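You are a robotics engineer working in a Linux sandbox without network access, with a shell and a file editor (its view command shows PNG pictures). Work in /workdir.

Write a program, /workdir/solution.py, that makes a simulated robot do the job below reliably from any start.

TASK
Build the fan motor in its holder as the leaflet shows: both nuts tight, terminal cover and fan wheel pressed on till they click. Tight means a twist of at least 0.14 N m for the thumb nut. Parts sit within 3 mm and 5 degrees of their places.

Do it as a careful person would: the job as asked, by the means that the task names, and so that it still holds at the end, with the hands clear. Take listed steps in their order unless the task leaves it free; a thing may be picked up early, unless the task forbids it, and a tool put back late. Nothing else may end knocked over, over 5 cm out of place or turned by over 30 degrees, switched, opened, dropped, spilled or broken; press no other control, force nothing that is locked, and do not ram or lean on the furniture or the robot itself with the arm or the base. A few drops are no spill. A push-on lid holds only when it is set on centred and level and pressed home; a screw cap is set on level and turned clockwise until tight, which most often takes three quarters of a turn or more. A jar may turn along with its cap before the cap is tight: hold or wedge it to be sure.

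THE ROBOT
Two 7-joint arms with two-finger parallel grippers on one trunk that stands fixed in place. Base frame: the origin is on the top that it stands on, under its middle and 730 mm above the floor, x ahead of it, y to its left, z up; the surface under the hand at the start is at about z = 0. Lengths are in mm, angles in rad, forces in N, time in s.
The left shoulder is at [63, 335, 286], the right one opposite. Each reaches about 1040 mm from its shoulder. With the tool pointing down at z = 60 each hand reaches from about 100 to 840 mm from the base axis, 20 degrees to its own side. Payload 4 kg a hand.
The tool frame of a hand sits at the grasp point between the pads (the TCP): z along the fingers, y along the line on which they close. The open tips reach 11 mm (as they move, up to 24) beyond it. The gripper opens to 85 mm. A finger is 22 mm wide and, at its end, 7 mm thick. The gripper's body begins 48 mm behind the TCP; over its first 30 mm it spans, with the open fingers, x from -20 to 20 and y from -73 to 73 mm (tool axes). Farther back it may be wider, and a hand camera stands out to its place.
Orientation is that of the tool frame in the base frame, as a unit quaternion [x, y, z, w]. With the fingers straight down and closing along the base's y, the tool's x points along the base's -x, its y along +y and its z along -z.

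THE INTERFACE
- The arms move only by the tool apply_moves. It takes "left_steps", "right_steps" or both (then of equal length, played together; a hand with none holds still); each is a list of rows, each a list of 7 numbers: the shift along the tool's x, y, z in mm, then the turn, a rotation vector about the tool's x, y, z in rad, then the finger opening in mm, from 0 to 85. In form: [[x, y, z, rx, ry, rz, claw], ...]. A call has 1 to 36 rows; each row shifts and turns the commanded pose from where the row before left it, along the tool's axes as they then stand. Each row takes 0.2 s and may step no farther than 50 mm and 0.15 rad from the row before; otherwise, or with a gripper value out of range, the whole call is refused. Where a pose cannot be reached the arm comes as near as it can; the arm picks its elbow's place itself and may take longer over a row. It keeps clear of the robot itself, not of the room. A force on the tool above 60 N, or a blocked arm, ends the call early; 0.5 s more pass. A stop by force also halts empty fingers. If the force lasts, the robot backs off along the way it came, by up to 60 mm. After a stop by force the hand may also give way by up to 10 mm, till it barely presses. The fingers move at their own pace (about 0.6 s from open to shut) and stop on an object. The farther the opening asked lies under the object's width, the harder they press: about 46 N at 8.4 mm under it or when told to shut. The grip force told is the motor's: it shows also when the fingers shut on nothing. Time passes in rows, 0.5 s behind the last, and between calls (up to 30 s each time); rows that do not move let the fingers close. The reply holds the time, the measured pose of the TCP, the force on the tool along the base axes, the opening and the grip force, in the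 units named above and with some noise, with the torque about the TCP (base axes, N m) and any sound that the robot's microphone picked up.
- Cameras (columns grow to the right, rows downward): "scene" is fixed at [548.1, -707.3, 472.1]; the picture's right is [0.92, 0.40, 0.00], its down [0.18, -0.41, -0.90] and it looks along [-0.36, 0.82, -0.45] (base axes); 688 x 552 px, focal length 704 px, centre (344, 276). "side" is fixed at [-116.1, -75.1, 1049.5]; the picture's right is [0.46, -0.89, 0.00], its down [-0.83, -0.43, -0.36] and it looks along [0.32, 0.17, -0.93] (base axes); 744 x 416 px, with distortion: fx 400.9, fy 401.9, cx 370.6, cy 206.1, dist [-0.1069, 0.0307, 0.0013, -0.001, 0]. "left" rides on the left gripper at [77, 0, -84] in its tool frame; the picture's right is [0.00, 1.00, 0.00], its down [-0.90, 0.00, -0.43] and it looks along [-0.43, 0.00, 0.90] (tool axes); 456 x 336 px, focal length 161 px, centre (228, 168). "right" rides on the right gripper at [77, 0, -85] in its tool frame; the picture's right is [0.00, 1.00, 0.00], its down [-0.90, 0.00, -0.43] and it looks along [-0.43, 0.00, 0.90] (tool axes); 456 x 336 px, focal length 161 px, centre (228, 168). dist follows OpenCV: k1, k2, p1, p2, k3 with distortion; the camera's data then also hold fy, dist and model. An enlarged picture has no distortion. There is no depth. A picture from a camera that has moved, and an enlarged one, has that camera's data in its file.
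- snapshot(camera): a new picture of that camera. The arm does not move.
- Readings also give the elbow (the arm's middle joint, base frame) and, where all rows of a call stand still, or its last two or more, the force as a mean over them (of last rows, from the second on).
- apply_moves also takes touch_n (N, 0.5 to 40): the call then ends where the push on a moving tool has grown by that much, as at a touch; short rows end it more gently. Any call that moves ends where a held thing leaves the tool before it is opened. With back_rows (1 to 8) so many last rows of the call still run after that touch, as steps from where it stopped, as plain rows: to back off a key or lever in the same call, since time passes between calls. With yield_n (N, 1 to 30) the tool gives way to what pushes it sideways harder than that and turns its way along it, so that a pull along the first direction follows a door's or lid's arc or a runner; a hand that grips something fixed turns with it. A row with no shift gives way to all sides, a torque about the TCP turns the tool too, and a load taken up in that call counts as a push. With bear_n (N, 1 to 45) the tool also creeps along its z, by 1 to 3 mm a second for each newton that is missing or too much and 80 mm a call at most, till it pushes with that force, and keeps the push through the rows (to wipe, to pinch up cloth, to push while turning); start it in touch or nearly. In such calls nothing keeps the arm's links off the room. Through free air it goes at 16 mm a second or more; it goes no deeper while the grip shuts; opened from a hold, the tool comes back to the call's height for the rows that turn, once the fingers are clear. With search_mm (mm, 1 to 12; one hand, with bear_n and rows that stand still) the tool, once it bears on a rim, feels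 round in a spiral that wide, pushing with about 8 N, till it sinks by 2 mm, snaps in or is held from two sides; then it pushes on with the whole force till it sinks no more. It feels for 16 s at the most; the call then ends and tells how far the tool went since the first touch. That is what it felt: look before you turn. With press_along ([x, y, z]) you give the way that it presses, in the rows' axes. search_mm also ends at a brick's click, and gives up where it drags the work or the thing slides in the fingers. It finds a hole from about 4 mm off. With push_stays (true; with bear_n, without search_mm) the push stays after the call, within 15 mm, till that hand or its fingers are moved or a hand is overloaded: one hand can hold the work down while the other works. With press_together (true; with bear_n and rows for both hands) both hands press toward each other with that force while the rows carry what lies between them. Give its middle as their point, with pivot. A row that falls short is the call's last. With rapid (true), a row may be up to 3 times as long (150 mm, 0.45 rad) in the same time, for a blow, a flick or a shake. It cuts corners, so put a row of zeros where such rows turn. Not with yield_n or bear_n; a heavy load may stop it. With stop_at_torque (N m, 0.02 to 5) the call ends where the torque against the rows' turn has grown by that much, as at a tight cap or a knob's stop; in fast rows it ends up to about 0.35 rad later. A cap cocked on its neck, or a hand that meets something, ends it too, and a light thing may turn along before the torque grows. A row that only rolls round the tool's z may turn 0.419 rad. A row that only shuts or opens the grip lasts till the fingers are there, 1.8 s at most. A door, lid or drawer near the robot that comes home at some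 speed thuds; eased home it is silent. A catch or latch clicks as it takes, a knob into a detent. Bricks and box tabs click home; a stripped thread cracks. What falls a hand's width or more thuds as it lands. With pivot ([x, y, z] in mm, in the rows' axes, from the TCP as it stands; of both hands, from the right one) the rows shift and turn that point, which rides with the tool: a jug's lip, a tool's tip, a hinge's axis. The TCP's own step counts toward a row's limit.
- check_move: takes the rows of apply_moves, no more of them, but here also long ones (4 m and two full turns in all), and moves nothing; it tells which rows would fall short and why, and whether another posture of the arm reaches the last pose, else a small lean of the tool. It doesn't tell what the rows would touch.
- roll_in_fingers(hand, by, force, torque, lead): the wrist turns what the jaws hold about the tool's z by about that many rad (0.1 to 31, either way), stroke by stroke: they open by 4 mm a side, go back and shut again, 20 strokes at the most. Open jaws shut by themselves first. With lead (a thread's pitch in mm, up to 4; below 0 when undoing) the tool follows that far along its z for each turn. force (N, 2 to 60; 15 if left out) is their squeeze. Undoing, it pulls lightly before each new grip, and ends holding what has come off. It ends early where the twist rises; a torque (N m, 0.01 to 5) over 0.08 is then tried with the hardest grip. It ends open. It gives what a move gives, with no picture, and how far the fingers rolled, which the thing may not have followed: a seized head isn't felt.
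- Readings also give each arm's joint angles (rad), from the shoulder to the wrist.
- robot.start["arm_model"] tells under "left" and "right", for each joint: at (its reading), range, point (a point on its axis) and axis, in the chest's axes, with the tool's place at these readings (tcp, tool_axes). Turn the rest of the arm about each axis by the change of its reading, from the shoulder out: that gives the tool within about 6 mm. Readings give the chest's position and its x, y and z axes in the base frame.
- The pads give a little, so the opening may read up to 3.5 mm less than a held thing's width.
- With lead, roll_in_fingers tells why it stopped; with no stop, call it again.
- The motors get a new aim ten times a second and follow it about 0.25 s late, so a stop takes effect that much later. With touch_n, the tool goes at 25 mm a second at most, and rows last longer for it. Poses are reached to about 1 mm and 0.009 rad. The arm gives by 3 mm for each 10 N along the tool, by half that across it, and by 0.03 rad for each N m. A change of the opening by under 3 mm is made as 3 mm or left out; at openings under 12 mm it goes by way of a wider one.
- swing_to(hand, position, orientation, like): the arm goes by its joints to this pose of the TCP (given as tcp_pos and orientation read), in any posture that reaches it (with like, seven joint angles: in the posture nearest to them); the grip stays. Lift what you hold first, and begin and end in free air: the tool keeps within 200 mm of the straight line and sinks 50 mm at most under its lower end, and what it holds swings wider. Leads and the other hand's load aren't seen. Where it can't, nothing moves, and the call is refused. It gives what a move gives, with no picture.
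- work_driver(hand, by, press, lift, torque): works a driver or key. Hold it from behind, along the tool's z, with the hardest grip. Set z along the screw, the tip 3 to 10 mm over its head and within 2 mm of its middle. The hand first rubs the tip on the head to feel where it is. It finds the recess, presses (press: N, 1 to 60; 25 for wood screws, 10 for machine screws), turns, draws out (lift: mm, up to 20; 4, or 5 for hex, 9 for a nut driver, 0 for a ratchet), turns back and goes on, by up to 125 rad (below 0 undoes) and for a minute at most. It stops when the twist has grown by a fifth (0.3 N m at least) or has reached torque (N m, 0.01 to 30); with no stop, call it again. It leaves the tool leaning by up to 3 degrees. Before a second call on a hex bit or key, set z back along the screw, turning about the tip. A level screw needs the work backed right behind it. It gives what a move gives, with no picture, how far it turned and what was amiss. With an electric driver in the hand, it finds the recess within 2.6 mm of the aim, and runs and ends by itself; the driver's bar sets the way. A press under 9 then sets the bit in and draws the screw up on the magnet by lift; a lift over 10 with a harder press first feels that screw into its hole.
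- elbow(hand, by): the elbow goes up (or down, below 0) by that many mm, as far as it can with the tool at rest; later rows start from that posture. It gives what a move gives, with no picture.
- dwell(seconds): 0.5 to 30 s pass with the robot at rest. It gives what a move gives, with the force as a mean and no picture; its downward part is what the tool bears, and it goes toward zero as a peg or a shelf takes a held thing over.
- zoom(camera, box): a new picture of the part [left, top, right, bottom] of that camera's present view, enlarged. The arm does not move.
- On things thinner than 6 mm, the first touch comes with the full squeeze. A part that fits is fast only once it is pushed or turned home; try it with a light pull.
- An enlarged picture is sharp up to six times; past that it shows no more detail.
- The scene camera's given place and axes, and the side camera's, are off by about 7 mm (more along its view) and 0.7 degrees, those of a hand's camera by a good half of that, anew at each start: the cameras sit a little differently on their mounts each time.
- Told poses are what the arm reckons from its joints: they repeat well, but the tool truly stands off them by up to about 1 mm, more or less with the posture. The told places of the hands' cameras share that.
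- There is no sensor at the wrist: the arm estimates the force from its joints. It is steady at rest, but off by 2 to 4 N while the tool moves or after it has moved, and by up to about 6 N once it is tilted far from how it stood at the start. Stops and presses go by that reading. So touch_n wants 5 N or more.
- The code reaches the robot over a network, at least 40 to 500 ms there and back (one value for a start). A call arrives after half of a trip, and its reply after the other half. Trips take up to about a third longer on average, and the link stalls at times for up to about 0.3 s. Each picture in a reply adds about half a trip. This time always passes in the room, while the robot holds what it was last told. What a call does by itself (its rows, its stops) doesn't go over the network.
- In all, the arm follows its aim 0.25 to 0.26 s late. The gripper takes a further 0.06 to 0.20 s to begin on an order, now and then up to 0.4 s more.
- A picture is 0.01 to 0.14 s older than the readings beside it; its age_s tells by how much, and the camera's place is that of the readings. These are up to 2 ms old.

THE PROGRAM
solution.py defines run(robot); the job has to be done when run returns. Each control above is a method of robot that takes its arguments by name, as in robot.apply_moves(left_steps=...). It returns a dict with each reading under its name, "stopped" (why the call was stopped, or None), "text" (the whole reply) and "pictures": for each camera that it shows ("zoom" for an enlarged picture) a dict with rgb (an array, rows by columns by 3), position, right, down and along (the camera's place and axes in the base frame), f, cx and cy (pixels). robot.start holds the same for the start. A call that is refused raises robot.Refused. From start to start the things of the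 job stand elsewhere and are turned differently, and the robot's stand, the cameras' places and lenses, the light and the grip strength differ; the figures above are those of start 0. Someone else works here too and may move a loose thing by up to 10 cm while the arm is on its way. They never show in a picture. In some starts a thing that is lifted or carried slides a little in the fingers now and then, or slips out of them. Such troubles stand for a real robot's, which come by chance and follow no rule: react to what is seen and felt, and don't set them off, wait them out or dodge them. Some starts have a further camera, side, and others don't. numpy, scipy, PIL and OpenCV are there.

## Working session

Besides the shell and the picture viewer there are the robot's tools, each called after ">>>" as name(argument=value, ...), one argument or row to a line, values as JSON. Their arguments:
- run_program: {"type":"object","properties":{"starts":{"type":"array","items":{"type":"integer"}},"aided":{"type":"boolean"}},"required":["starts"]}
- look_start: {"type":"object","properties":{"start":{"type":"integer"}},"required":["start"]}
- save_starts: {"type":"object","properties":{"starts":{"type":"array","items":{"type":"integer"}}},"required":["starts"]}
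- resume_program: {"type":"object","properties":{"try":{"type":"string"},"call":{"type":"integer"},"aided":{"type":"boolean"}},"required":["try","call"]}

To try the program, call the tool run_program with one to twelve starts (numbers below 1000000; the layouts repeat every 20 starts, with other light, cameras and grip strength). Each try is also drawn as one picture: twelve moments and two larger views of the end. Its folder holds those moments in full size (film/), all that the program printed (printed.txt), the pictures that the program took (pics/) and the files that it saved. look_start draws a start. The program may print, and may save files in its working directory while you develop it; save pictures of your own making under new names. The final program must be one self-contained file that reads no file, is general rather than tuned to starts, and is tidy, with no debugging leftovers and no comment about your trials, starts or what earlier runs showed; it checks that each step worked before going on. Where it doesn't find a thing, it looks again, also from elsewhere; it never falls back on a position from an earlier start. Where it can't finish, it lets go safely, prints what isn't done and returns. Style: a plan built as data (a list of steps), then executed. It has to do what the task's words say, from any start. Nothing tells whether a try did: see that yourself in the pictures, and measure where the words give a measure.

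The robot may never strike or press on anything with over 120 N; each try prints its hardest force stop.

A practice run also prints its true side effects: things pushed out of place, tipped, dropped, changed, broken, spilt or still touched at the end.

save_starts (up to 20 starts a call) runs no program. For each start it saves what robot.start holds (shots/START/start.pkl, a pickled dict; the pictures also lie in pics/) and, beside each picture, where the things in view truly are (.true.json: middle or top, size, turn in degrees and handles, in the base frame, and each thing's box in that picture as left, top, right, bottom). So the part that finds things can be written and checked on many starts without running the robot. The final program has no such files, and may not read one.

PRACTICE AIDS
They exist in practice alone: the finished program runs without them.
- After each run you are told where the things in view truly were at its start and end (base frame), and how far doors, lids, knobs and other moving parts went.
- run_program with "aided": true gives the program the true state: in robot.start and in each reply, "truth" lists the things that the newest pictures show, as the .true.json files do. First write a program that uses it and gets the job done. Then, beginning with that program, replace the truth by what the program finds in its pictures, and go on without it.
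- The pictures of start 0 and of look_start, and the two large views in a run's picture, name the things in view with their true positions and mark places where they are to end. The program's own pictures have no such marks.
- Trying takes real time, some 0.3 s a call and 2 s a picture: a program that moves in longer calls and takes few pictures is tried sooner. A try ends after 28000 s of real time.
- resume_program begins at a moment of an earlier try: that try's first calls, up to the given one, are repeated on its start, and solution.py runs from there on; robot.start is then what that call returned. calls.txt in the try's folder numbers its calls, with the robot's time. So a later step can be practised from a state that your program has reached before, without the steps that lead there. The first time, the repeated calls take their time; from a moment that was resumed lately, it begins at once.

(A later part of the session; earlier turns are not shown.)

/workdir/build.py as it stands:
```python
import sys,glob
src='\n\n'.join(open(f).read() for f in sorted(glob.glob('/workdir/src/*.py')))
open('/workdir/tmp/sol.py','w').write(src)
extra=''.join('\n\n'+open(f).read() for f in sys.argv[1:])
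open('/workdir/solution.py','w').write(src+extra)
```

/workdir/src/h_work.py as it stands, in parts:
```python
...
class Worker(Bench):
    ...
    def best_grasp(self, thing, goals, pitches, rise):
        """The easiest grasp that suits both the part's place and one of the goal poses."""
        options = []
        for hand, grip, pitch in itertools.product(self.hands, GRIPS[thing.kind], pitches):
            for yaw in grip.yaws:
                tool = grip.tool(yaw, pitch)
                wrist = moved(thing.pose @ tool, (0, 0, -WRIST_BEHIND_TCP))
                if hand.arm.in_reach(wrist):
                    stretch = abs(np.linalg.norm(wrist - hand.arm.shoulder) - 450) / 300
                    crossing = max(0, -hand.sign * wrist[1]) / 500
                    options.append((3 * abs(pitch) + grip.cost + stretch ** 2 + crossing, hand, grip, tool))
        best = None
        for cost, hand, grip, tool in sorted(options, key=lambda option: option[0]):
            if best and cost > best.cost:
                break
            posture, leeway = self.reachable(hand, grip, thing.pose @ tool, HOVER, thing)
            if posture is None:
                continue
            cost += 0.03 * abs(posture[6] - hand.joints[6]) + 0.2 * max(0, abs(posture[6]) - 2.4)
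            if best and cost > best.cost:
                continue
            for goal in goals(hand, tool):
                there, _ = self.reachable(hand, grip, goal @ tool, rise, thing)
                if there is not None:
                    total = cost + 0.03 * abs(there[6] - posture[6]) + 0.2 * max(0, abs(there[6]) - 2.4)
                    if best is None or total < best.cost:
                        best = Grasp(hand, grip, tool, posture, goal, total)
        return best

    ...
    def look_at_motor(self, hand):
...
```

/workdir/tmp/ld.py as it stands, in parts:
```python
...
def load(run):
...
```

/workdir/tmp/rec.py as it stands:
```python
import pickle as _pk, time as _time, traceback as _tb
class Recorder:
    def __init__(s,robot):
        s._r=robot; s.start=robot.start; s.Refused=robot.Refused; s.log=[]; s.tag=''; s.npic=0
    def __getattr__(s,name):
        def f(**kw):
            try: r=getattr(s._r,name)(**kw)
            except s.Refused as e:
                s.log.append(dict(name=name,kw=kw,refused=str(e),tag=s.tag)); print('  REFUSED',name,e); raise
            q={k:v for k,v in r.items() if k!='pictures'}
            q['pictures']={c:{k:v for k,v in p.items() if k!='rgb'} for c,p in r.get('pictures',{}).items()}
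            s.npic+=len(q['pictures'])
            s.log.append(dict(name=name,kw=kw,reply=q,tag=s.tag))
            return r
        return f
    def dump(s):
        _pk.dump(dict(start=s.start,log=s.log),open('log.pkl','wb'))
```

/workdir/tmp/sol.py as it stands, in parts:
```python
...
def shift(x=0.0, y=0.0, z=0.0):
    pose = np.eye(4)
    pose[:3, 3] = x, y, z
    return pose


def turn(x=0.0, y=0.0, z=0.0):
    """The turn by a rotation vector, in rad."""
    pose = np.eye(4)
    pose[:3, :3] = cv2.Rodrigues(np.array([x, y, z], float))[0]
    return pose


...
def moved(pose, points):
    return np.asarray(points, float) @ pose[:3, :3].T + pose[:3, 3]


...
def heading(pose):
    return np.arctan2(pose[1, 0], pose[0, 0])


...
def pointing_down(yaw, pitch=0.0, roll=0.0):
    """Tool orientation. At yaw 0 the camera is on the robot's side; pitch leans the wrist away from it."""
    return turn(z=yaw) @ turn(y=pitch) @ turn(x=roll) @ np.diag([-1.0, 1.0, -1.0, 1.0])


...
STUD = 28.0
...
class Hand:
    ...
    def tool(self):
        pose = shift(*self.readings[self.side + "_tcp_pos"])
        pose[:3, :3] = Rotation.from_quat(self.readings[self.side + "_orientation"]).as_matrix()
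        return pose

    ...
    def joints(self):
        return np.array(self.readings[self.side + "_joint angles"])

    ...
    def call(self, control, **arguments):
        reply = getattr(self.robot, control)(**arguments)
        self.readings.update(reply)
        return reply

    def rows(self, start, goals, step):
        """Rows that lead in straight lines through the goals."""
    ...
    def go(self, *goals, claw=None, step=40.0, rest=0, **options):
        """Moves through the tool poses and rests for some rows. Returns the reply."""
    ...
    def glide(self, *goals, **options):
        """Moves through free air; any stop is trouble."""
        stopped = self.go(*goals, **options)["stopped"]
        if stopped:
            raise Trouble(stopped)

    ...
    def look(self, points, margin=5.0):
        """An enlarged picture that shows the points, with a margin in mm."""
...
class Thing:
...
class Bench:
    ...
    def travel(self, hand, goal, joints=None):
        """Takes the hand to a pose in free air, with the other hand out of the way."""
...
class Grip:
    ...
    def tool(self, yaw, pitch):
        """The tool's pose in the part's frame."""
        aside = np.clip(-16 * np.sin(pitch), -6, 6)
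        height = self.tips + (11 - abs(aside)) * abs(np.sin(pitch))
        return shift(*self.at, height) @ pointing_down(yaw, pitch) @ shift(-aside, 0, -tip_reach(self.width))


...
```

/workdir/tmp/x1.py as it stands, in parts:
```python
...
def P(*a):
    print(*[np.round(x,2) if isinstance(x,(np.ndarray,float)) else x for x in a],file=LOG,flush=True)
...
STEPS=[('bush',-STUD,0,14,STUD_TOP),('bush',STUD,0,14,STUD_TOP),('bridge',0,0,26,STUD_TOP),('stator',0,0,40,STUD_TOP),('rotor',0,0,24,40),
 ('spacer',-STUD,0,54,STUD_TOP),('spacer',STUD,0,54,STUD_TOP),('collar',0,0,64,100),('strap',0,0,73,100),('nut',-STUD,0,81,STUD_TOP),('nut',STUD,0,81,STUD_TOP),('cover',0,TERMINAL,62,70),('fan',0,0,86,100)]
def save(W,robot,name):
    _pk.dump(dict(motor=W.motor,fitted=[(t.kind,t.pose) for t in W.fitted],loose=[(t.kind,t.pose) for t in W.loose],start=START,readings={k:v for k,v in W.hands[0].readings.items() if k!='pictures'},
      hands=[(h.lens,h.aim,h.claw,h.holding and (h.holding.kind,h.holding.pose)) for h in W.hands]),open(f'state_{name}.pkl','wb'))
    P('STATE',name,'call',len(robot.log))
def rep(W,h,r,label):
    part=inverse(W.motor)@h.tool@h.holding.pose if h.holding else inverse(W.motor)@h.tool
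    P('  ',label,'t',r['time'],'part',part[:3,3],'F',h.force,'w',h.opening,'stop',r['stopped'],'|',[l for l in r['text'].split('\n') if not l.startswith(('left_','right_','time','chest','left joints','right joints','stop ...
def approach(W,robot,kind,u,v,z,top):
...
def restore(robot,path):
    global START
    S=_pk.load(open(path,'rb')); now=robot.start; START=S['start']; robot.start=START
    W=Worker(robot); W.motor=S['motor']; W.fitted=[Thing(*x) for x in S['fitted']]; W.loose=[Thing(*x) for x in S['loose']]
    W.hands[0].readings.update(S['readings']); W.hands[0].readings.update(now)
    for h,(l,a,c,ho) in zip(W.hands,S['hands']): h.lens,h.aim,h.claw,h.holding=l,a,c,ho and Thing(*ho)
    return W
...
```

>>> resume_program(
  try="011_start10",
  call=264,
  aided=true,
)

```text
start 10: the program ran to its end; ended at 967 s after 275 calls; force stops 0; side effects: fan nut1 is still touched; picture: runs/013_start10/film.png
truly, at the start (base frame, mm): rubber bush middle [327.0, 224.0, 6.0], turned -124.0 degrees; blue spacer middle [137.0, -177.0, 10.0], turned -90.0 degrees; rubber bush middle [355.0, 355.0, 6.0], turned -118.0 degrees; blue spacer middle [321.0, -100.0, 10.0], turned -117.0 degrees; grey bearing bridge middle [498.0, 95.0, 7.0], turned -89.0 degrees; stator middle [454.0, 228.0, 15.0], turned -80.0 degrees; rotor middle [218.0, 226.0, 38.0], turned 160.0 degrees; orange thrust collar middle [494.0, -142.0, 4.0], turned 16.0 degrees; gold bearing strap middle [218.0, -229.0, 6.0], turned 135.0 degrees; thumb nut middle [283.0, -171.0, 10.0], turned -88.0 degrees; thumb nut middle [213.0, -4.0, 10.0], turned 77.0 degrees; terminal cover middle [260.0, -122.0, 7.0], turned -95.0 degrees; fan wheel middle [420.0, -253.0, 24.0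], turned 79.0 degrees; fuse carton middle [639.0, -310.0, 18.0], turned -84.0 degrees; blue microswitch middle [418.0, -425.0, 6.0], turned -82.0 degrees; leaflet middle [649.0, 0.0, 133.0], turned -94.0 degrees
truly, at the end (base frame, mm): rubber bush middle [339.0, -18.0, 20.0], turned -171.0 degrees; blue spacer middle [338.0, -18.0, 63.0], turned -17.0 degrees; blue spacer middle [339.0, 38.0, 63.0], turned -115.0 degrees; grey bearing bridge middle [339.0, 10.0, 33.0], turned -91.0 degrees; stator middle [358.0, 10.0, 55.0], turned -90.0 degrees; rotor middle [339.0, 10.0, 62.0], turned 156.0 degrees; orange thrust collar middle [338.0, 10.0, 68.0], turned 49.0 degrees; gold bearing strap middle [338.0, 10.0, 78.0], turned 89.0 degrees; thumb nut middle [283.0, -171.0, 10.0], turned -88.0 degrees; thumb nut middle [339.0, 38.0, 91.0], turned 47.0 degrees; terminal cover middle [260.0, -122.0, 7.0], turned -95.0 degrees; fan wheel middle [420.0, -253.0, 24.0], turned 79.0 degrees; fan bracket middle [354.0, 10.0, 49.0], turned -91.0 degrees; leaflet middle [649.0, 0.0, 133.0], turned -94.0 degrees; roller carton middle [639.0, 360.0, 28.0], turned -97.0 degrees
```

```bash
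cd /workdir; cut -c1-260 runs/013_start10/trace.txt | sed "s/ \[\] None$//"
```

```text
['fingers rolled: 8.395', 'strokes: 4'] 628.0 [ 0.18  0.71 -0.99  1.9   0.75  0.96  2.16] [([338.0, 37.0, 91.0], 150.0)]
dwell [0.23, 0.21, 0.23, 0.21, 0.23, 0.24]
[ 1.13  0.5   0.44  1.93 -0.27  0.78 -0.02] [339.1  36.5 119.2]
0 j7 0.1 yaw -38.9 T 0.05 0.01 F [-0.8 -0.5  0. ] [([338.0, 37.0, 91.0], 142.0)]
1 j7 0.22 yaw -47.29 T 0.04 0.01 F [0.6 1.4 0.3] [([339.0, 38.0, 91.0], 133.0)]
2 j7 0.34 yaw -55.95 T 0.07 0.01 F [-0.3 -0.3  0.6] [([339.0, 38.0, 91.0], 125.0)]
3 j7 0.49 yaw -64.84 T 0.24 0.02 F [-2.5 -1.9  0.5] [([339.0, 38.0, 91.0], 116.0)]
4 j7 0.61 yaw -73.16 T 0.12 0.01 F [ 0.  -0.5  0.1] [([339.0, 38.0, 91.0], 108.0)]
5 j7 0.73 yaw -81.72 T 0.14 0.02 F [-2.6 -0.5  0. ] [([339.0, 38.0, 91.0], 99.0)]
6 j7 0.81 yaw -87.73 T 0.21 0.02 F [-0.7  0.6  0.7] [([339.0, 38.0, 91.0], 93.0)]
7 j7 0.88 yaw -93.08 T 0.19 0.01 F [ 0.  -0.4  1. ] [([339.0, 38.0, 91.0], 88.0)]
8 j7 0.97 yaw -99.08 T 0.05 0.01 F [-0.6  0.9  1. ] [([339.0, 38.0, 91.0], 82.0)]
9 j7 1.05 yaw -104.79 T 0.17 0.01 F [ 0.1 -0.4  0. ] [([339.0, 38.0, 91.0], 76.0)]
10 j7 1.12 yaw -110.36 T 0.14 0.02 F [0.2 0.6 0.4] [([339.0, 38.0, 91.0], 71.0)]
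11 j7 1.2 yaw -116.08 T 0.23 0.02 F [-0.5 -0.5  0.5] [([339.0, 38.0, 91.0], 70.0)]
12 j7 1.29 yaw -121.85 T 0.16 0.02 F [-2.2  1.2  1.9] [([339.0, 38.0, 91.0], 69.0)]
13 j7 1.37 yaw -127.64 T 0.18 0.02 F [-2.4 -0.4  1. ] [([339.0, 38.0, 91.0], 67.0)]
14 j7 1.45 yaw -133.48 T 0.08 0.03 F [-2.9  1.6  1.4] [([339.0, 38.0, 91.0], 63.0)]
15 j7 1.55 yaw -139.04 T 0.27 0.02 F [-2.   0.2  2. ] [([339.0, 38.0, 91.0], 58.0)]
16 j7 1.62 yaw -144.47 T 0.17 0.03 F [-3.8  0.8  1. ] [([339.0, 38.0, 91.0], 53.0)]
17 j7 1.71 yaw -150.46 T 0.16 0.03 F [-2.7  0.8 -0.1] [([339.0, 38.0, 91.0], 49.0)]
18 j7 1.79 yaw -156.21 T 0.41 0.03 F [-2.9  2.7  0.6] [([339.0, 38.0, 91.0], 48.0)]
19 j7 1.87 yaw -161.59 T 0.21 0.02 F [-2.6  4.2  1. ] [([339.0, 38.0, 91.0], 47.0)]
20 j7 1.95 yaw -167.49 T 0.38 0.02 F [-2.4  2.6  1.4] [([339.0, 38.0, 91.0], 47.0)]
21 j7 2.03 yaw -173.24 T 0.14 0.03 F [-1.2  3.1  0.3] [([339.0, 38.0, 91.0], 47.0)]
```

```bash
cd /workdir
cat > tmp/e5.py <<'EOF'
def tr(h,kind):
    h.look(moved(h.tool,[[0,0,24],[0,0,40]]),25)
    return [(t['centre'],t['yaw']) for t in h.readings.get('truth',[]) if (kind in t['name'] and t['centre'][2]>15) or 'bracket' in t['name']]
def extra(r): return [l for l in r['text'].split('\n') if not l.startswith(('left_','right_','time','chest','left joints','right joints','stopped in'))]
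def experiment(robot):
    W=restore(robot,'/workdir/runs/011_start10/state_9c2.pkl'); h=W.hands[0]; h.aim=h.tool
    def roll(a,rate,dz=0,rest=0,**o):
        n=int(np.ceil(abs(a)/rate)); rows=[[0,0,dz/n,0,0,a/n,h.claw]]*n+[[0,0,0,0,0,0,h.claw]]*rest
        return h.call('apply_moves',left_steps=rows,**o)
    r=h.call('roll_in_fingers',hand='left',by=8.4,force=15,lead=0.8); P(extra(r),r['time'],h.joints,tr(h,'nut'))
    h.aim=h.tool; C=h.tool[:3,3]
    def back():
        h.claw=27; roll(0.001,.4,rest=2); h.aim=h.tool
        h.go(shift(*C)@pointing_down(np.radians(-50)),rest=2)
    for under in (3,5,12):
      for th in (0.3,0.45,0.6,0.9):
        back(); h.claw=21.1-under; r=roll(0.001,.4,rest=4); g=r['left_grip_force']; t0=r['left_ft_torque'][2]; y0=heading(h.tool)
        r=roll(1.4,.04,stop_at_torque=th)
        P('under',under,'g',g,r['left_grip_force'],'th',th,'turned',float(y0-heading(h.tool)),'T',t0,r['left_ft_torque'][2],'w',h.opening,tr(h,'nut'),extra(r),(r['stopped'] or '')[:60])
    for th in (0.2,0.35,0.6):
        back()
        r=h.call('roll_in_fingers',hand='left',by=1.4,force=15,lead=0.8,torque=th); P(th,extra(r),r['time'],float(np.degrees(heading(h.tool))),h.opening,h.tool[:3,3],tr(h,'nut'))
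    for th in (0.2,0.3,0.45,0.6):
        back(); h.claw=9; r=roll(0.001,.4,rest=4); y0=heading(h.tool)
        r=roll(-0.6,.03,stop_at_torque=0.8-th)
        P('undo th',0.8-th,'turned',float(y0-heading(h.tool)),tr(h,'nut'),extra(r),(r['stopped'] or '')[:60])
EOF
python build.py tmp/rec.py tmp/x1.py tmp/e5.py
```

```text
(no output)
```

>>> resume_program(
  try="011_start10",
  call=264,
  aided=true,
)

```text
start 10: the program ran to its end; ended at 885 s after 94 calls; force stops 0; side effects: fan nut1 is still touched; picture: runs/014_start10/film.png
truly, at the start (base frame, mm): rubber bush middle [327.0, 224.0, 6.0], turned -124.0 degrees; blue spacer middle [137.0, -177.0, 10.0], turned -90.0 degrees; rubber bush middle [355.0, 355.0, 6.0], turned -118.0 degrees; blue spacer middle [321.0, -100.0, 10.0], turned -117.0 degrees; grey bearing bridge middle [498.0, 95.0, 7.0], turned -89.0 degrees; stator middle [454.0, 228.0, 15.0], turned -80.0 degrees; rotor middle [218.0, 226.0, 38.0], turned 160.0 degrees; orange thrust collar middle [494.0, -142.0, 4.0], turned 16.0 degrees; gold bearing strap middle [218.0, -229.0, 6.0], turned 135.0 degrees; thumb nut middle [283.0, -171.0, 10.0], turned -88.0 degrees; thumb nut middle [213.0, -4.0, 10.0], turned 77.0 degrees; terminal cover middle [260.0, -122.0, 7.0], turned -95.0 degrees; fan wheel middle [420.0, -253.0, 24.0], turned 79.0 degrees; fuse carton middle [639.0, -310.0, 18.0], turned -84.0 degrees; blue microswitch middle [418.0, -425.0, 6.0], turned -82.0 degrees; leaflet middle [649.0, 0.0, 133.0], turned -94.0 degrees
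truly, at the end (base frame, mm): rubber bush middle [339.0, -18.0, 20.0], turned -170.0 degrees; blue spacer middle [339.0, -18.0, 63.0], turned -16.0 degrees; blue spacer middle [338.0, 38.0, 63.0], turned -114.0 degrees; grey bearing bridge middle [338.0, 10.0, 33.0], turned -90.0 degrees; stator middle [358.0, 10.0, 55.0], turned -89.0 degrees; rotor middle [338.0, 10.0, 62.0], turned 157.0 degrees; gold bearing strap middle [338.0, 9.0, 78.0], turned 90.0 degrees; thumb nut middle [283.0, -171.0, 10.0], turned -88.0 degrees; thumb nut middle [339.0, 38.0, 91.0], turned 31.0 degrees; terminal cover middle [260.0, -122.0, 7.0], turned -95.0 degrees; fan wheel middle [420.0, -253.0, 24.0], turned 79.0 degrees; fan bracket middle [354.0, 10.0, 49.0], turned -90.0 degrees; leaflet middle [649.0, 0.0, 133.0], turned -94.0 degrees
```

```bash
cd /workdir; cut -c1-290 runs/014_start10/trace.txt | sed "s/ \[\] None$//"
```

```text
['fingers rolled: 8.395', 'strokes: 4'] 628.0 [ 0.18  0.71 -0.99  1.9   0.75  0.96  2.16] [([338.0, 37.0, 91.0], 150.0), ([353.0, 9.0, 49.0], -90.0)]
under 3 g 17.4 18.4 th 0.3 turned 1.16 T 0.08 0.19 w 21.6 [([338.0, 39.0, 91.0], 86.0), ([353.0, 11.0, 49.0], -90.0)] [] stopped in row 35 (left hand): the torque grew by the amount
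under 3 g 17.7 17.9 th 0.45 turned 1.18 T 0.29 0.04 w 21.1 [([336.0, 39.0, 92.0], 76.0), ([352.0, 11.0, 50.0], -90.0)] [] 
under 3 g 17.9 17.4 th 0.6 turned 1.18 T 0.1 0.13 w 21.6 [([335.0, 39.0, 92.0], 76.0), ([352.0, 11.0, 51.0], -90.0)] [] 
under 3 g 21.6 22.4 th 0.9 turned 1.17 T 0.0 0.27 w 22.1 [([334.0, 39.0, 93.0], 58.0), ([351.0, 11.0, 52.0], -90.0)] [] 
under 5 g 27.2 27.1 th 0.3 turned 0.03 T -0.03 0.05 w 21.6 [([338.0, 39.0, 91.0], 56.0), ([353.0, 11.0, 49.0], -90.0)] [] stopped in row 3 (left hand): the torque grew by the amount 
under 5 g 27.2 27.1 th 0.45 turned 1.17 T 0.11 0.21 w 21.1 [([336.0, 39.0, 92.0], 49.0), ([352.0, 11.0, 50.0], -90.0)] [] 
under 5 g 30.5 26.7 th 0.6 turned 1.17 T 0.19 0.25 w 21.1 [([334.0, 39.0, 93.0], 47.0), ([351.0, 11.0, 51.0], -90.0)] [] 
under 5 g 27.7 27.3 th 0.9 turned 1.17 T -0.03 -0.02 w 21.6 [([334.0, 39.0, 93.0], 45.0), ([351.0, 11.0, 51.0], -90.0)] [] 
under 12 g 46.5 45.8 th 0.3 turned 0.2 T 0.13 -0.03 w 21.1 [([338.0, 39.0, 91.0], 44.0), ([353.0, 11.0, 49.0], -90.0)] [] stopped in row 6 (left hand): the torque grew by the amount 
under 12 g 45.4 45.9 th 0.45 turned 0.29 T 0.1 -0.04 w 21.1 [([338.0, 39.0, 91.0], 40.0), ([353.0, 11.0, 49.0], -90.0)] [] stopped in row 9 (left hand): the torque grew by the amount 
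under 12 g 46.0 45.8 th 0.6 turned 1.16 T 0.22 0.35 w 22.1 [([337.0, 39.0, 92.0], 30.0), ([353.0, 11.0, 50.0], -90.0)] [] 
under 12 g 46.2 46.0 th 0.9 turned 1.17 T -0.03 0.47 w 21.6 [([334.0, 39.0, 93.0], 26.0), ([351.0, 11.0, 51.0], -90.0)] [] 
0.2 ['fingers rolled: 0.017', 'strokes: 2', 'stopped: the twist at the wrist rose to the torque asked for'] 819.6 128.2 32.4 [337.7  38.3 118.4] [([339.0, 38.0, 91.0], 27.0), ([354.0, 10.0, 49.0], -89.0)]
0.35 ['fingers rolled: 0.035', 'strokes: 2', 'stopped: the twist at the wrist rose to the torque asked for'] 834.1 125.74 32.4 [339.7  36.4 119. ] [([339.0, 38.0, 91.0], 25.0), ([354.0, 10.0, 49.0], -90.0)]
0.6 ['fingers rolled: 1.396', 'strokes: 2'] 851.8 110.52 32.4 [339.6  36.9 119.8] [([339.0, 38.0, 91.0], 24.0), ([354.0, 10.0, 49.0], -91.0)]
undo th 0.6 turned -0.59 [([339.0, 38.0, 91.0], 27.0), ([354.0, 10.0, 49.0], -89.0)] [] 
undo th 0.5 turned -0.15 [([339.0, 38.0, 91.0], 31.0), ([354.0, 10.0, 49.0], -89.0)] [] stopped in row 7 (left hand): the torque grew by the amount 
undo th 0.35 turned -0.12 [([339.0, 38.0, 91.0], 31.0), ([354.0, 10.0, 49.0], -89.0)] [] stopped in row 5 (left hand): the torque grew by the amount 
undo th 0.2 turned -0.1 [([339.0, 38.0, 91.0], 31.0), ([354.0, 10.0, 49.0], -90.0)] [] stopped in row 5 (left hand): the torque grew by the amount 
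```

```bash
cd /workdir
cd tmp; python - <<'EOF'
from ld import *
d=pickle.load(open('../runs/014_start10/log.pkl','rb'))
for i,e in enumerate(d['log'][:22]):
    r=e['reply']
    if 'left_ft_torque' in r:
        R=Rotation.from_quat(r['left_orientation']).as_matrix(); rows=np.array(e['kw'].get('left_steps',[[0]*7]))
        print(i+1,e['name'][:5],len(rows),rows[:,:6].sum(0),'->',r['time'],r['left_tcp_pos'],'hd',round(np.degrees(np.arctan2(R[1,0],R[0,0])),1),'z',np.degrees(R[:2,2]),r['left_wrist_force'],r['left_joint angles'][2],r['left_joint angles'][6])
EOF
```

```text
1 roll_ 1 [0 0 0 0 0 0] -> 628.0 [339.4, 36.4, 119.5] hd 148.8 z [0.77 0.62] [-0.1, 0.0, 1.0] -0.991 2.159
3 apply 3 [0. 0. 0. 0. 0. 0.] -> 629.6 [339.4, 36.4, 119.4] hd 148.8 z [0.77 0.62] [-0.3, 0.5, 1.1] -0.991 2.159
4 apply 5 [-0.    0.   -0.1   0.02  0.    0.33] -> 631.4 [339.6, 36.9, 119.8] hd 129.9 z [-0.36  0.04] [-1.8, -0.2, 1.5] -1.084 2.452
5 apply 5 [0. 0. 0. 0. 0. 0.] -> 633.1 [339.4, 36.6, 120.0] hd 129.9 z [-0.41 -0.06] [-2.1, -0.6, 1.5] -1.086 2.452
6 apply 35 [0.  0.  0.  0.  0.  1.4] -> 644.0 [336.6, 37.6, 120.4] hd 63.3 z [ 1.1  -0.26] [4.3, -1.6, -0.9] -2.063 3.063
8 apply 3 [0. 0. 0. 0. 0. 0.] -> 646.0 [335.5, 37.7, 120.1] hd 63.3 z [ 1.07 -0.42] [1.1, -1.4, 0.6] -2.061 3.06
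9 apply 11 [-1.42  3.61  0.65  0.02  0.01 -1.16] -> 648.9 [339.3, 36.6, 119.6] hd 130.2 z [ 0.1  -0.05] [0.3, 0.3, -0.7] -1.752 2.028
10 apply 5 [0. 0. 0. 0. 0. 0.] -> 650.6 [339.7, 36.9, 119.8] hd 129.9 z [ 0.1  -0.05] [1.8, 2.0, 0.5] -1.752 2.033
11 apply 35 [0.  0.  0.  0.  0.  1.4] -> 658.6 [333.9, 37.1, 120.9] hd 62.6 z [ 1.71 -0.17] [7.0, -3.0, -0.5] -2.063 3.061
13 apply 3 [0. 0. 0. 0. 0. 0.] -> 661.5 [332.7, 37.5, 120.5] hd 62.4 z [ 1.46 -0.19] [5.8, -1.5, 1.3] -2.058 3.063
14 apply 11 [-1.31  6.26  1.1   0.03  0.01 -1.18] -> 664.5 [337.4, 36.5, 119.1] hd 129.9 z [-0.46  0.09] [-0.1, -0.3, 0.2] -1.749 2.035
15 apply 5 [0. 0. 0. 0. 0. 0.] -> 666.2 [338.8, 37.7, 119.1] hd 130.1 z [-0.26  0.25] [2.6, 3.2, 0.9] -1.749 2.035
16 apply 35 [0.  0.  0.  0.  0.  1.4] -> 674.3 [332.7, 36.7, 120.7] hd 62.7 z [ 0.91 -0.39] [8.9, -3.2, 1.8] -2.072 3.061
18 apply 3 [0. 0. 0. 0. 0. 0.] -> 677.0 [331.2, 37.0, 120.5] hd 62.4 z [ 0.87 -0.55] [8.0, -3.5, 2.5] -2.066 3.063
19 apply 11 [-0.89  7.7   1.08  0.01  0.01 -1.18] -> 679.9 [336.4, 37.1, 118.3] hd 129.7 z [-0.17  0.46] [-0.9, 0.4, 1.2] -1.74 2.035
20 apply 5 [0. 0. 0. 0. 0. 0.] -> 681.6 [338.0, 38.4, 118.2] hd 129.8 z [-0.07  0.66] [2.2, 1.3, 0.4] -1.738 2.035
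21 apply 35 [0.  0.  0.  0.  0.  1.4] -> 690.2 [331.6, 37.2, 120.3] hd 62.5 z [1.12 0.14] [9.6, -1.4, 2.1] -2.061 3.061
```

```bash
cd /workdir
cat > tmp/e6.py <<'EOF'
def tr(h,kind):
    h.look(moved(h.tool,[[0,0,24],[0,0,40]]),25)
    return [(t['centre'],t['yaw'],t['tilt'],t['foot_top_z']) for t in h.readings.get('truth',[]) if (kind in t['name'] and t['centre'][2]>25) or 'bracket' in t['name']]
def extra(r): return [l for l in r['text'].split('\n') if not l.startswith(('left_','right_','time','chest','left joints','right joints','stopped in'))]
def strokes(h,n,shut,sink):
    rows=[]
    for k in range(n):
        rows=[[0,0,0,0,0,-0.34,28.]]*5+[[0,0,sink,0,0,0,shut]]+[[0,0,0,0,0,0.34,shut]]*5+[[0,0,0,0,0,0,shut],[0,0,0,0,0,0,28.]]
        r=h.call('apply_moves',**{h.side+'_steps':rows}); h.aim=h.aim@shift(z=sink); h.claw=28.
        if r['stopped'] or extra(r): P('  !',r['stopped'],extra(r))
    P('  strokes',n,shut,'t',r['time'],'F',h.force,'tcp',h.tool[:3,3],'j',h.joints[[2,6]],tr(h,'nut'))
def check(h):
    h.go(h.aim@turn(z=-1.25),rest=1)
    r=h.call('roll_in_fingers',hand=h.side,by=0.8,force=15,torque=0.25); h.aim=h.tool; h.claw=h.opening
    P('  check',extra(r),r['time'],h.opening,h.joints[[2,6]],h.tool[:3,3],tr(h,'nut'))
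def press(W,robot,step):
    kind,u,v,z,top=step
    h,g,T,local=approach(W,robot,*step); save(W,robot,kind+'a')
    r=h.go(shift(z=-6)@T,step=1,touch_n=10); rep(W,h,r,'enter'); P(tr(h,kind))
    for f in (10,20,30):
        r=h.go(rest=8,bear_n=f); rep(W,h,r,f'bear{f}'); P(tr(h,kind))
    h.go(claw=g.grip.width+8,rest=2); h.holding=None; W.fitted.append(Thing(kind,local))
    h.glide(shift(z=20)@h.aim,step=5); h.go(claw=0,rest=3); P(tr(h,kind))
    r=h.go(shift(z=-22)@h.aim,step=1,touch_n=8); rep(W,h,r,'touch')
    for f in (20,30,45):
        r=h.go(rest=8,bear_n=f); rep(W,h,r,f'bear{f}'); P(tr(h,kind))
    h.glide(shift(z=40)@h.aim,step=10); h.go(claw=40,rest=2); P(tr(h,kind))
def experiment(robot):
    W=restore(robot,'/workdir/runs/011_start10/state_9c2.pkl'); h=W.hands[0]; h.aim=h.tool; h.claw=33.; h.holding=None
    W.fitted.append(Thing('nut',shift(-STUD,0,82)))
    h.go(shift(z=50)@h.aim)
    C=lambda: W.motor@shift(-STUD,0,82+12+24.2)@pointing_down(0)
    W.travel(h,shift(z=30)@C()); h.go(claw=28,rest=2); W.look_at_motor(h); P(h.joints)
    h.go(C()@turn(z=.85),step=8,rest=1)
    strokes(h,4,18.5,.2); strokes(h,2,18.5,0); strokes(h,1,15.5,0); strokes(h,1,15.5,0); check(h)
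    h.go(shift(z=40)@h.aim)
    h,g,T,local=approach(W,robot,*STEPS[10]); P(h.joints)
    r=h.go(shift(z=3)@T,step=1,touch_n=8); rep(W,h,r,'enter')
    T=shift(z=5)@T; h.go(T,rest=1); h.go(T@turn(z=.85),rest=1); h.go(claw=28,rest=1); h.holding=None; P(tr(h,'nut'))
    strokes(h,10,18.5,.22); strokes(h,11,18.5,.22); strokes(h,3,18.5,.1); strokes(h,1,15.5,0); strokes(h,1,15.5,0); check(h)
    W.fitted.append(Thing('nut',local)); h.go(shift(z=40)@h.aim); save(W,robot,11)
    press(W,robot,STEPS[11]); save(W,robot,12)
    press(W,robot,STEPS[12]); save(W,robot,13)
EOF
sed -i 's/cost += 0.03 \* abs(posture\[6\] - hand.joints\[6\]) + 0.2 \* max(0, abs(posture\[6\]) - 2.4)/cost += 0.03 * abs(posture[6] - hand.joints[6]) + 0.2 * max(0, abs(posture[6]) - 2.4)/; s/0.2 \* max(0, abs(there\[6\]) - 2.4)/0.5 * max(0, abs(there[6]) - 1.8)/' src/h_work.py; python build.py tmp/rec.py tmp/x1.py tmp/e6.py
```

```text
(no output)
```

>>> resume_program(
  try="011_start10",
  call=264,
  aided=true,
)

```text
start 10: the program ran to its end; ended at 940 s after 156 calls; force stops 0; side effects: none; picture: runs/015_start10/film.png
truly, at the start (base frame, mm): rubber bush middle [327.0, 224.0, 6.0], turned -124.0 degrees; blue spacer middle [137.0, -177.0, 10.0], turned -90.0 degrees; rubber bush middle [355.0, 355.0, 6.0], turned -118.0 degrees; blue spacer middle [321.0, -100.0, 10.0], turned -117.0 degrees; grey bearing bridge middle [498.0, 95.0, 7.0], turned -89.0 degrees; stator middle [454.0, 228.0, 15.0], turned -80.0 degrees; rotor middle [218.0, 226.0, 38.0], turned 160.0 degrees; orange thrust collar middle [494.0, -142.0, 4.0], turned 16.0 degrees; gold bearing strap middle [218.0, -229.0, 6.0], turned 135.0 degrees; thumb nut middle [283.0, -171.0, 10.0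], turned -88.0 degrees; thumb nut middle [213.0, -4.0, 10.0], turned 77.0 degrees; terminal cover middle [260.0, -122.0, 7.0], turned -95.0 degrees; fan wheel middle [420.0, -253.0, 24.0], turned 79.0 degrees; fuse carton middle [639.0, -310.0, 18.0], turned -84.0 degrees; blue microswitch middle [418.0, -425.0, 6.0], turned -82.0 degrees; leaflet middle [649.0, 0.0, 133.0], turned -94.0 degrees
truly, at the end (base frame, mm): rubber bush middle [336.0, -21.0, 28.0], turned -170.0 degrees; blue spacer middle [335.0, -21.0, 71.0], turned -15.0 degrees; blue spacer middle [335.0, 35.0, 71.0], turned -114.0 degrees; grey bearing bridge middle [335.0, 7.0, 41.0], turned -90.0 degrees; stator middle [354.0, 7.0, 63.0], turned -89.0 degrees; rotor middle [335.0, 7.0, 70.0], turned 135.0 degrees; gold bearing strap middle [336.0, 7.0, 86.0], turned 91.0 degrees; thumb nut middle [336.0, -21.0, 99.0], turned 42.0 degrees; thumb nut middle [335.0, 35.0, 99.0], turned 44.0 degrees; terminal cover middle [381.0, 7.0, 78.0], turned -89.0 degrees; fan wheel middle [333.0, 10.0, 119.0], turned 122.0 degrees; fan bracket middle [350.0, 7.0, 57.0], turned -90.0 degrees; leaflet middle [649.0, 0.0, 133.0], turned -94.0 degrees
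```

```bash
cd /workdir; cut -c1-250 runs/015_start10/trace.txt | sed "s/ | \[\]$//; s/stopped in row.*as was asked.*got//"
```

```text
[ 0.87  0.42  0.08  1.9  -0.04  0.83 -2.34]
  strokes 4 18.5 t 620.8 F [-1.8  1.8  1. ] tcp [338.2  38.2 118. ] j [-0.15 -1.63] [([339.0, 39.0, 91.0], -97.0, 0, [81.0, 101.0]), ([354.0, 11.0, 49.0], -90.0, 0, [6.0, 92.0])]
  strokes 2 18.5 t 630.1 F [1.  0.6 1.6] tcp [338.3  38.9 116.9] j [-0.16 -1.63] [([339.0, 39.0, 91.0], 88.0, 0, [81.0, 101.0]), ([354.0, 11.0, 49.0], -90.0, 0, [6.0, 92.0])]
  strokes 1 15.5 t 634.9 F [-0.9 -0.1  1.9] tcp [338.2  39.3 117.4] j [-0.16 -1.63] [([339.0, 39.0, 91.0], 52.0, 0, [81.0, 101.0]), ([354.0, 11.0, 49.0], -90.0, 0, [6.0, 92.0])]
  strokes 1 15.5 t 639.7 F [0.7 0.  1.3] tcp [338.6  38.7 117.6] j [-0.16 -1.64] [([339.0, 38.0, 91.0], 43.0, 0, [81.0, 101.0]), ([354.0, 10.0, 49.0], -91.0, 0, [6.0, 92.0])]
  check ['fingers rolled: 0.017', 'strokes: 2', 'stopped: the twist at the wrist rose to the torque asked for'] 653.4 32.4 [ 0.81 -2.18] [339.3  40.2 117.6] [([339.0, 38.0, 91.0], 43.0, 0, [81.0, 101.0]), ([354.0, 10.0, 49.0], -90.0, 0, [6.0, 92.0])]
nut right [ 283. -171.] tilt 0.0 cost 0.41
  refit ['nut'] [0.19 1.22 0.  ] [0. 0. 0.] sup 0.78 113
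  refit ['nut'] [ 0.01 -0.64  0.  ] [0. 0. 0.] sup 0.63 109
  width 22.1 40.2
  motor [1.33 1.76 0.36] -0.34 0.98 232
  refit ['nut'] [-0.16 -0.06  0.02] [ 0.   -0.03  0.  ] sup 0.68 107
  motor [-0.68  0.09  0.08] -0.04 0.99 199
   above t 689.2 part [28.52 -0.12 94.57] F [-1.2  0.7  1.3] w 22.1 stop None
[ 0.83  0.48  0.    1.86 -0.    0.8   0.74]
   enter t 692.1 part [28.37 -0.17 85.37] F [-0.4 -0.7  2.8] w 22.1 stop None
[([338.0, -18.0, 96.0], 41.0, 0, [86.0, 106.0]), ([339.0, 38.0, 91.0], 43.0, 0, [81.0, 101.0]), ([354.0, 10.0, 49.0], -91.0, 0, [6.0, 92.0])]
  strokes 10 18.5 t 743.5 F [-0.6 -0.1  0. ] tcp [339.8 -17.9 120.3] j [0.48 0.19] [([339.0, -17.0, 93.0], 160.0, 0, [83.0, 103.0]), ([339.0, 39.0, 91.0], 43.0, 0, [81.0, 101.0]), ([354.0, 11.0, 49.0], -90.0, 0, [6.0, 92.0])]
  strokes 11 18.5 t 796.5 F [-1.6  0.5 -1.9] tcp [340.4 -17.5 118.8] j [0.47 0.2 ] [([339.0, -17.0, 91.0], 176.0, 0, [81.0, 101.0]), ([339.0, 39.0, 91.0], 43.0, 0, [81.0, 101.0]), ([354.0, 11.0, 49.0], -90.0, 0, [6.0, 92.0])]
  strokes 3 18.5 t 810.5 F [-1.1  1.5  0.7] tcp [340.  -17.5 118. ] j [0.48 0.2 ] [([338.0, -17.0, 91.0], 70.0, 0, [81.0, 101.0]), ([339.0, 39.0, 91.0], 43.0, 0, [81.0, 101.0]), ([354.0, 10.0, 49.0], -91.0, 0, [6.0, 92.0])]
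  strokes 1 15.5 t 815.5 F [ 0.  -0.2  0.1] tcp [340.2 -17.2 117.9] j [0.47 0.2 ] [([339.0, -18.0, 91.0], 49.0, 0, [81.0, 101.0]), ([339.0, 38.0, 91.0], 43.0, 0, [81.0, 101.0]), ([354.0, 10.0, 49.0], -91.0, 0, [6.0, 92.0])]
  strokes 1 15.5 t 820.5 F [-0.3  0.4 -2.6] tcp [340.3 -17.2 118. ] j [0.47 0.2 ] [([339.0, -18.0, 91.0], 41.0, 0, [81.0, 101.0]), ([339.0, 38.0, 91.0], 43.0, 0, [81.0, 101.0]), ([354.0, 10.0, 49.0], -91.0, 0, [6.0, 92.0])]
  check ['fingers rolled: 0.017', 'strokes: 2', 'stopped: the twist at the wrist rose to the torque asked for'] 833.9 32.4 [-0.5   0.75] [339.  -16.9 118.1] [([339.0, -18.0, 91.0], 41.0, 0, [81.0, 101.0]), ([339.0, 38.0, 91.0], 43.0, 0, [81.0, 101.0]
STATE 11 call 79
cover right [ 260. -122.] tilt 0.0 cost 0.28
  refit ['cover'] [-0.21  0.97  0.  ] [ 0.    0.   -0.99] sup 0.88 104
  refit ['cover'] [ 0.05 -0.13  0.  ] [ 0.    0.   -0.16] sup 0.87 82
  width 12.8 35.4
  motor [ 0.16  0.37 -0.25] -0.23 0.99 191
  refit ['cover'] [ 0.06 -0.3  -0.01] [0.   0.01 0.09] sup 0.75 44
  motor [-0.49 -0.05  0.07] -0.08 1.0 152
   above t 857.0 part [-0.29 46.41 72.82] F [-2.3 -0.2 -0.1] w 12.8 stop None
STATE covera call 96
   enter t 859.6 part [-0.18 45.92 69.02] F [-3.9  0.6  1.6] w 12.8 stop 
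[([386.0, 10.0, 76.0], -91.0, 0, [69.0, 84.0]), ([354.0, 10.0, 49.0], -91.0, 0, [6.0, 92.0])]
   bear10 t 862.2 part [-0.39 46.01 69.12] F [-5.5 -1.   9.4] w 12.8 stop None
[([386.0, 10.0, 77.0], -91.0, 1, [69.0, 84.0]), ([354.0, 10.0, 49.0], -91.0, 0, [6.0, 92.0])]
   bear20 t 864.9 part [-0.59 46.01 68.92] F [-7.4 -3.  18.9] w 12.8 stop None
[([386.0, 10.0, 76.0], -91.0, 1, [69.0, 83.0]), ([354.0, 10.0, 49.0], -91.0, 0, [6.0, 92.0])]
   bear30 t 867.6 part [-0.77 46.11 68.32] F [-9.9 -5.9 29.9] w 12.8 stop None
[([386.0, 11.0, 76.0], -91.0, 2, [69.0, 83.0]), ([354.0, 10.0, 49.0], -91.0, 0, [6.0, 92.0])]
[([385.0, 10.0, 71.0], -90.0, 0, [64.0, 78.0]), ([354.0, 10.0, 49.0], -91.0, 0, [6.0, 92.0])]
   touch t 875.4 part [ -0.53  47.03 102.53] F [-2.4  0.7  0.7] w 0.0 stop 
   bear20 t 877.7 part [ -0.74  47.63 101.83] F [-5.8 -2.5 19.8] w 0.0 stop None
[([385.0, 11.0, 71.0], -90.0, 2, [64.0, 78.0]), ([354.0, 10.0, 49.0], -91.0, 0, [6.0, 92.0])]
   bear30 t 880.3 part [ -0.54  47.53 100.53] F [-7.3 -7.1 30.6] w 0.0 stop None | ['heard: snap']
[([385.0, 10.0, 70.0], -90.0, 3, [63.0, 77.0]), ([354.0, 10.0, 49.0], -91.0, 0, [6.0, 92.0])]
   bear45 t 883.0 part [ -0.64  47.53 100.43] F [-10.4 -10.5  46. ] w 0.0 stop None
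[([385.0, 10.0, 70.0], -90.0, 3, [63.0, 77.0]), ([354.0, 10.0, 49.0], -91.0, 0, [6.0, 92.0])]
[([385.0, 10.0, 70.0], -90.0, 0, [63.0, 77.0]), ([354.0, 10.0, 49.0], -91.0, 0, [6.0, 92.0])]
STATE 12 call 118
fan right [ 419.31 -256.53] tilt 0.0 cost 0.06
  refit ['fan'] [-0.8  -1.66  0.  ] [ 0.    0.   -0.42] sup 0.91 301
  refit ['fan'] [0.31 0.18 0.  ] [ 0.    0.   -0.03] sup 0.9 197
  width 21.6 26.8
  motor [ 0.26 -0.1   0.19] 0.15 0.66 220
  refit ['fan'] [ 0.35  0.23 -0.06] [ 0.04 -0.01  3.75] sup 0.9 173
  motor [-0.61  0.16 -0.02] 0.01 0.63 177
   above t 907.3 part [  0.86   0.1  102.2 ] F [-2.3  0.9  0.2] w 21.1 stop None
STATE fana call 134
   enter t 912.1 part [-0.13  0.01 88.7 ] F [-2.   0.7  1.3] w 21.1 stop 
[([338.0, 14.0, 113.0], 120.0, 0, [88.0, 137.0]), ([354.0, 10.0, 49.0], -91.0, 0, [6.0, 92.0])]
   bear10 t 914.8 part [-0.34  0.09 88.5 ] F [-2.9 -0.6 10.2] w 21.1 stop None
[([338.0, 14.0, 113.0], 120.0, 0, [88.0, 137.0]), ([354.0, 10.0, 49.0], -91.0, 0, [6.0, 92.0])]
   bear20 t 917.6 part [-1.2   0.77 88.4 ] F [-5.6 -2.8 19.2] w 21.1 stop None
[([338.0, 15.0, 112.0], 120.0, 1, [87.0, 137.0]), ([354.0, 10.0, 49.0], -91.0, 0, [6.0, 92.0])]
   bear30 t 920.3 part [-1.85  1.06 84.7 ] F [-5.3 -2.5 28.7] w 20.8 stop None | ['heard: snap']
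[([338.0, 15.0, 111.0], 121.0, 1, [86.0, 137.0]), ([354.0, 10.0, 49.0], -91.0, 0, [6.0, 92.0])]
[([337.0, 14.0, 111.0], 121.0, 0, [87.0, 136.0]), ([354.0, 10.0, 49.0], -91.0, 0, [6.0, 92.0])]
   touch t 927.6 part [  0.32  -0.02 149.26] F [-0.2 -0.1 -0.3] w 20.8 stop 
   bear20 t 929.9 part [ -0.88   0.87 149.26] F [-4.  -3.9 19.7] w 20.8 stop None
[([338.0, 15.0, 111.0], 121.0, 1, [86.0, 137.0]), ([354.0, 10.0, 49.0], -91.0, 0, [6.0, 92.0])]
   bear30 t 932.6 part [ -1.09   0.97 149.26] F [-5.4 -5.9 29.8] w 20.8 stop None
[([338.0, 15.0, 111.0], 121.0, 1, [86.0, 137.0]), ([354.0, 10.0, 49.0], -91.0, 0, [6.0, 92.0])]
   bear45 t 935.2 part [ -2.39   1.05 142.66] F [-7.2 -6.9 43.1] w 20.8 stop None
[([338.0, 15.0, 111.0], 121.0, 2, [85.0, 137.0]), ([354.0, 10.0, 49.0], -91.0, 0, [6.0, 92.0])]
[([333.0, 10.0, 119.0], 122.0, 0, [95.0, 143.0]), ([350.0, 7.0, 57.0], -90.0, 0, [14.0, 100.0])]
STATE 13 call 156
```

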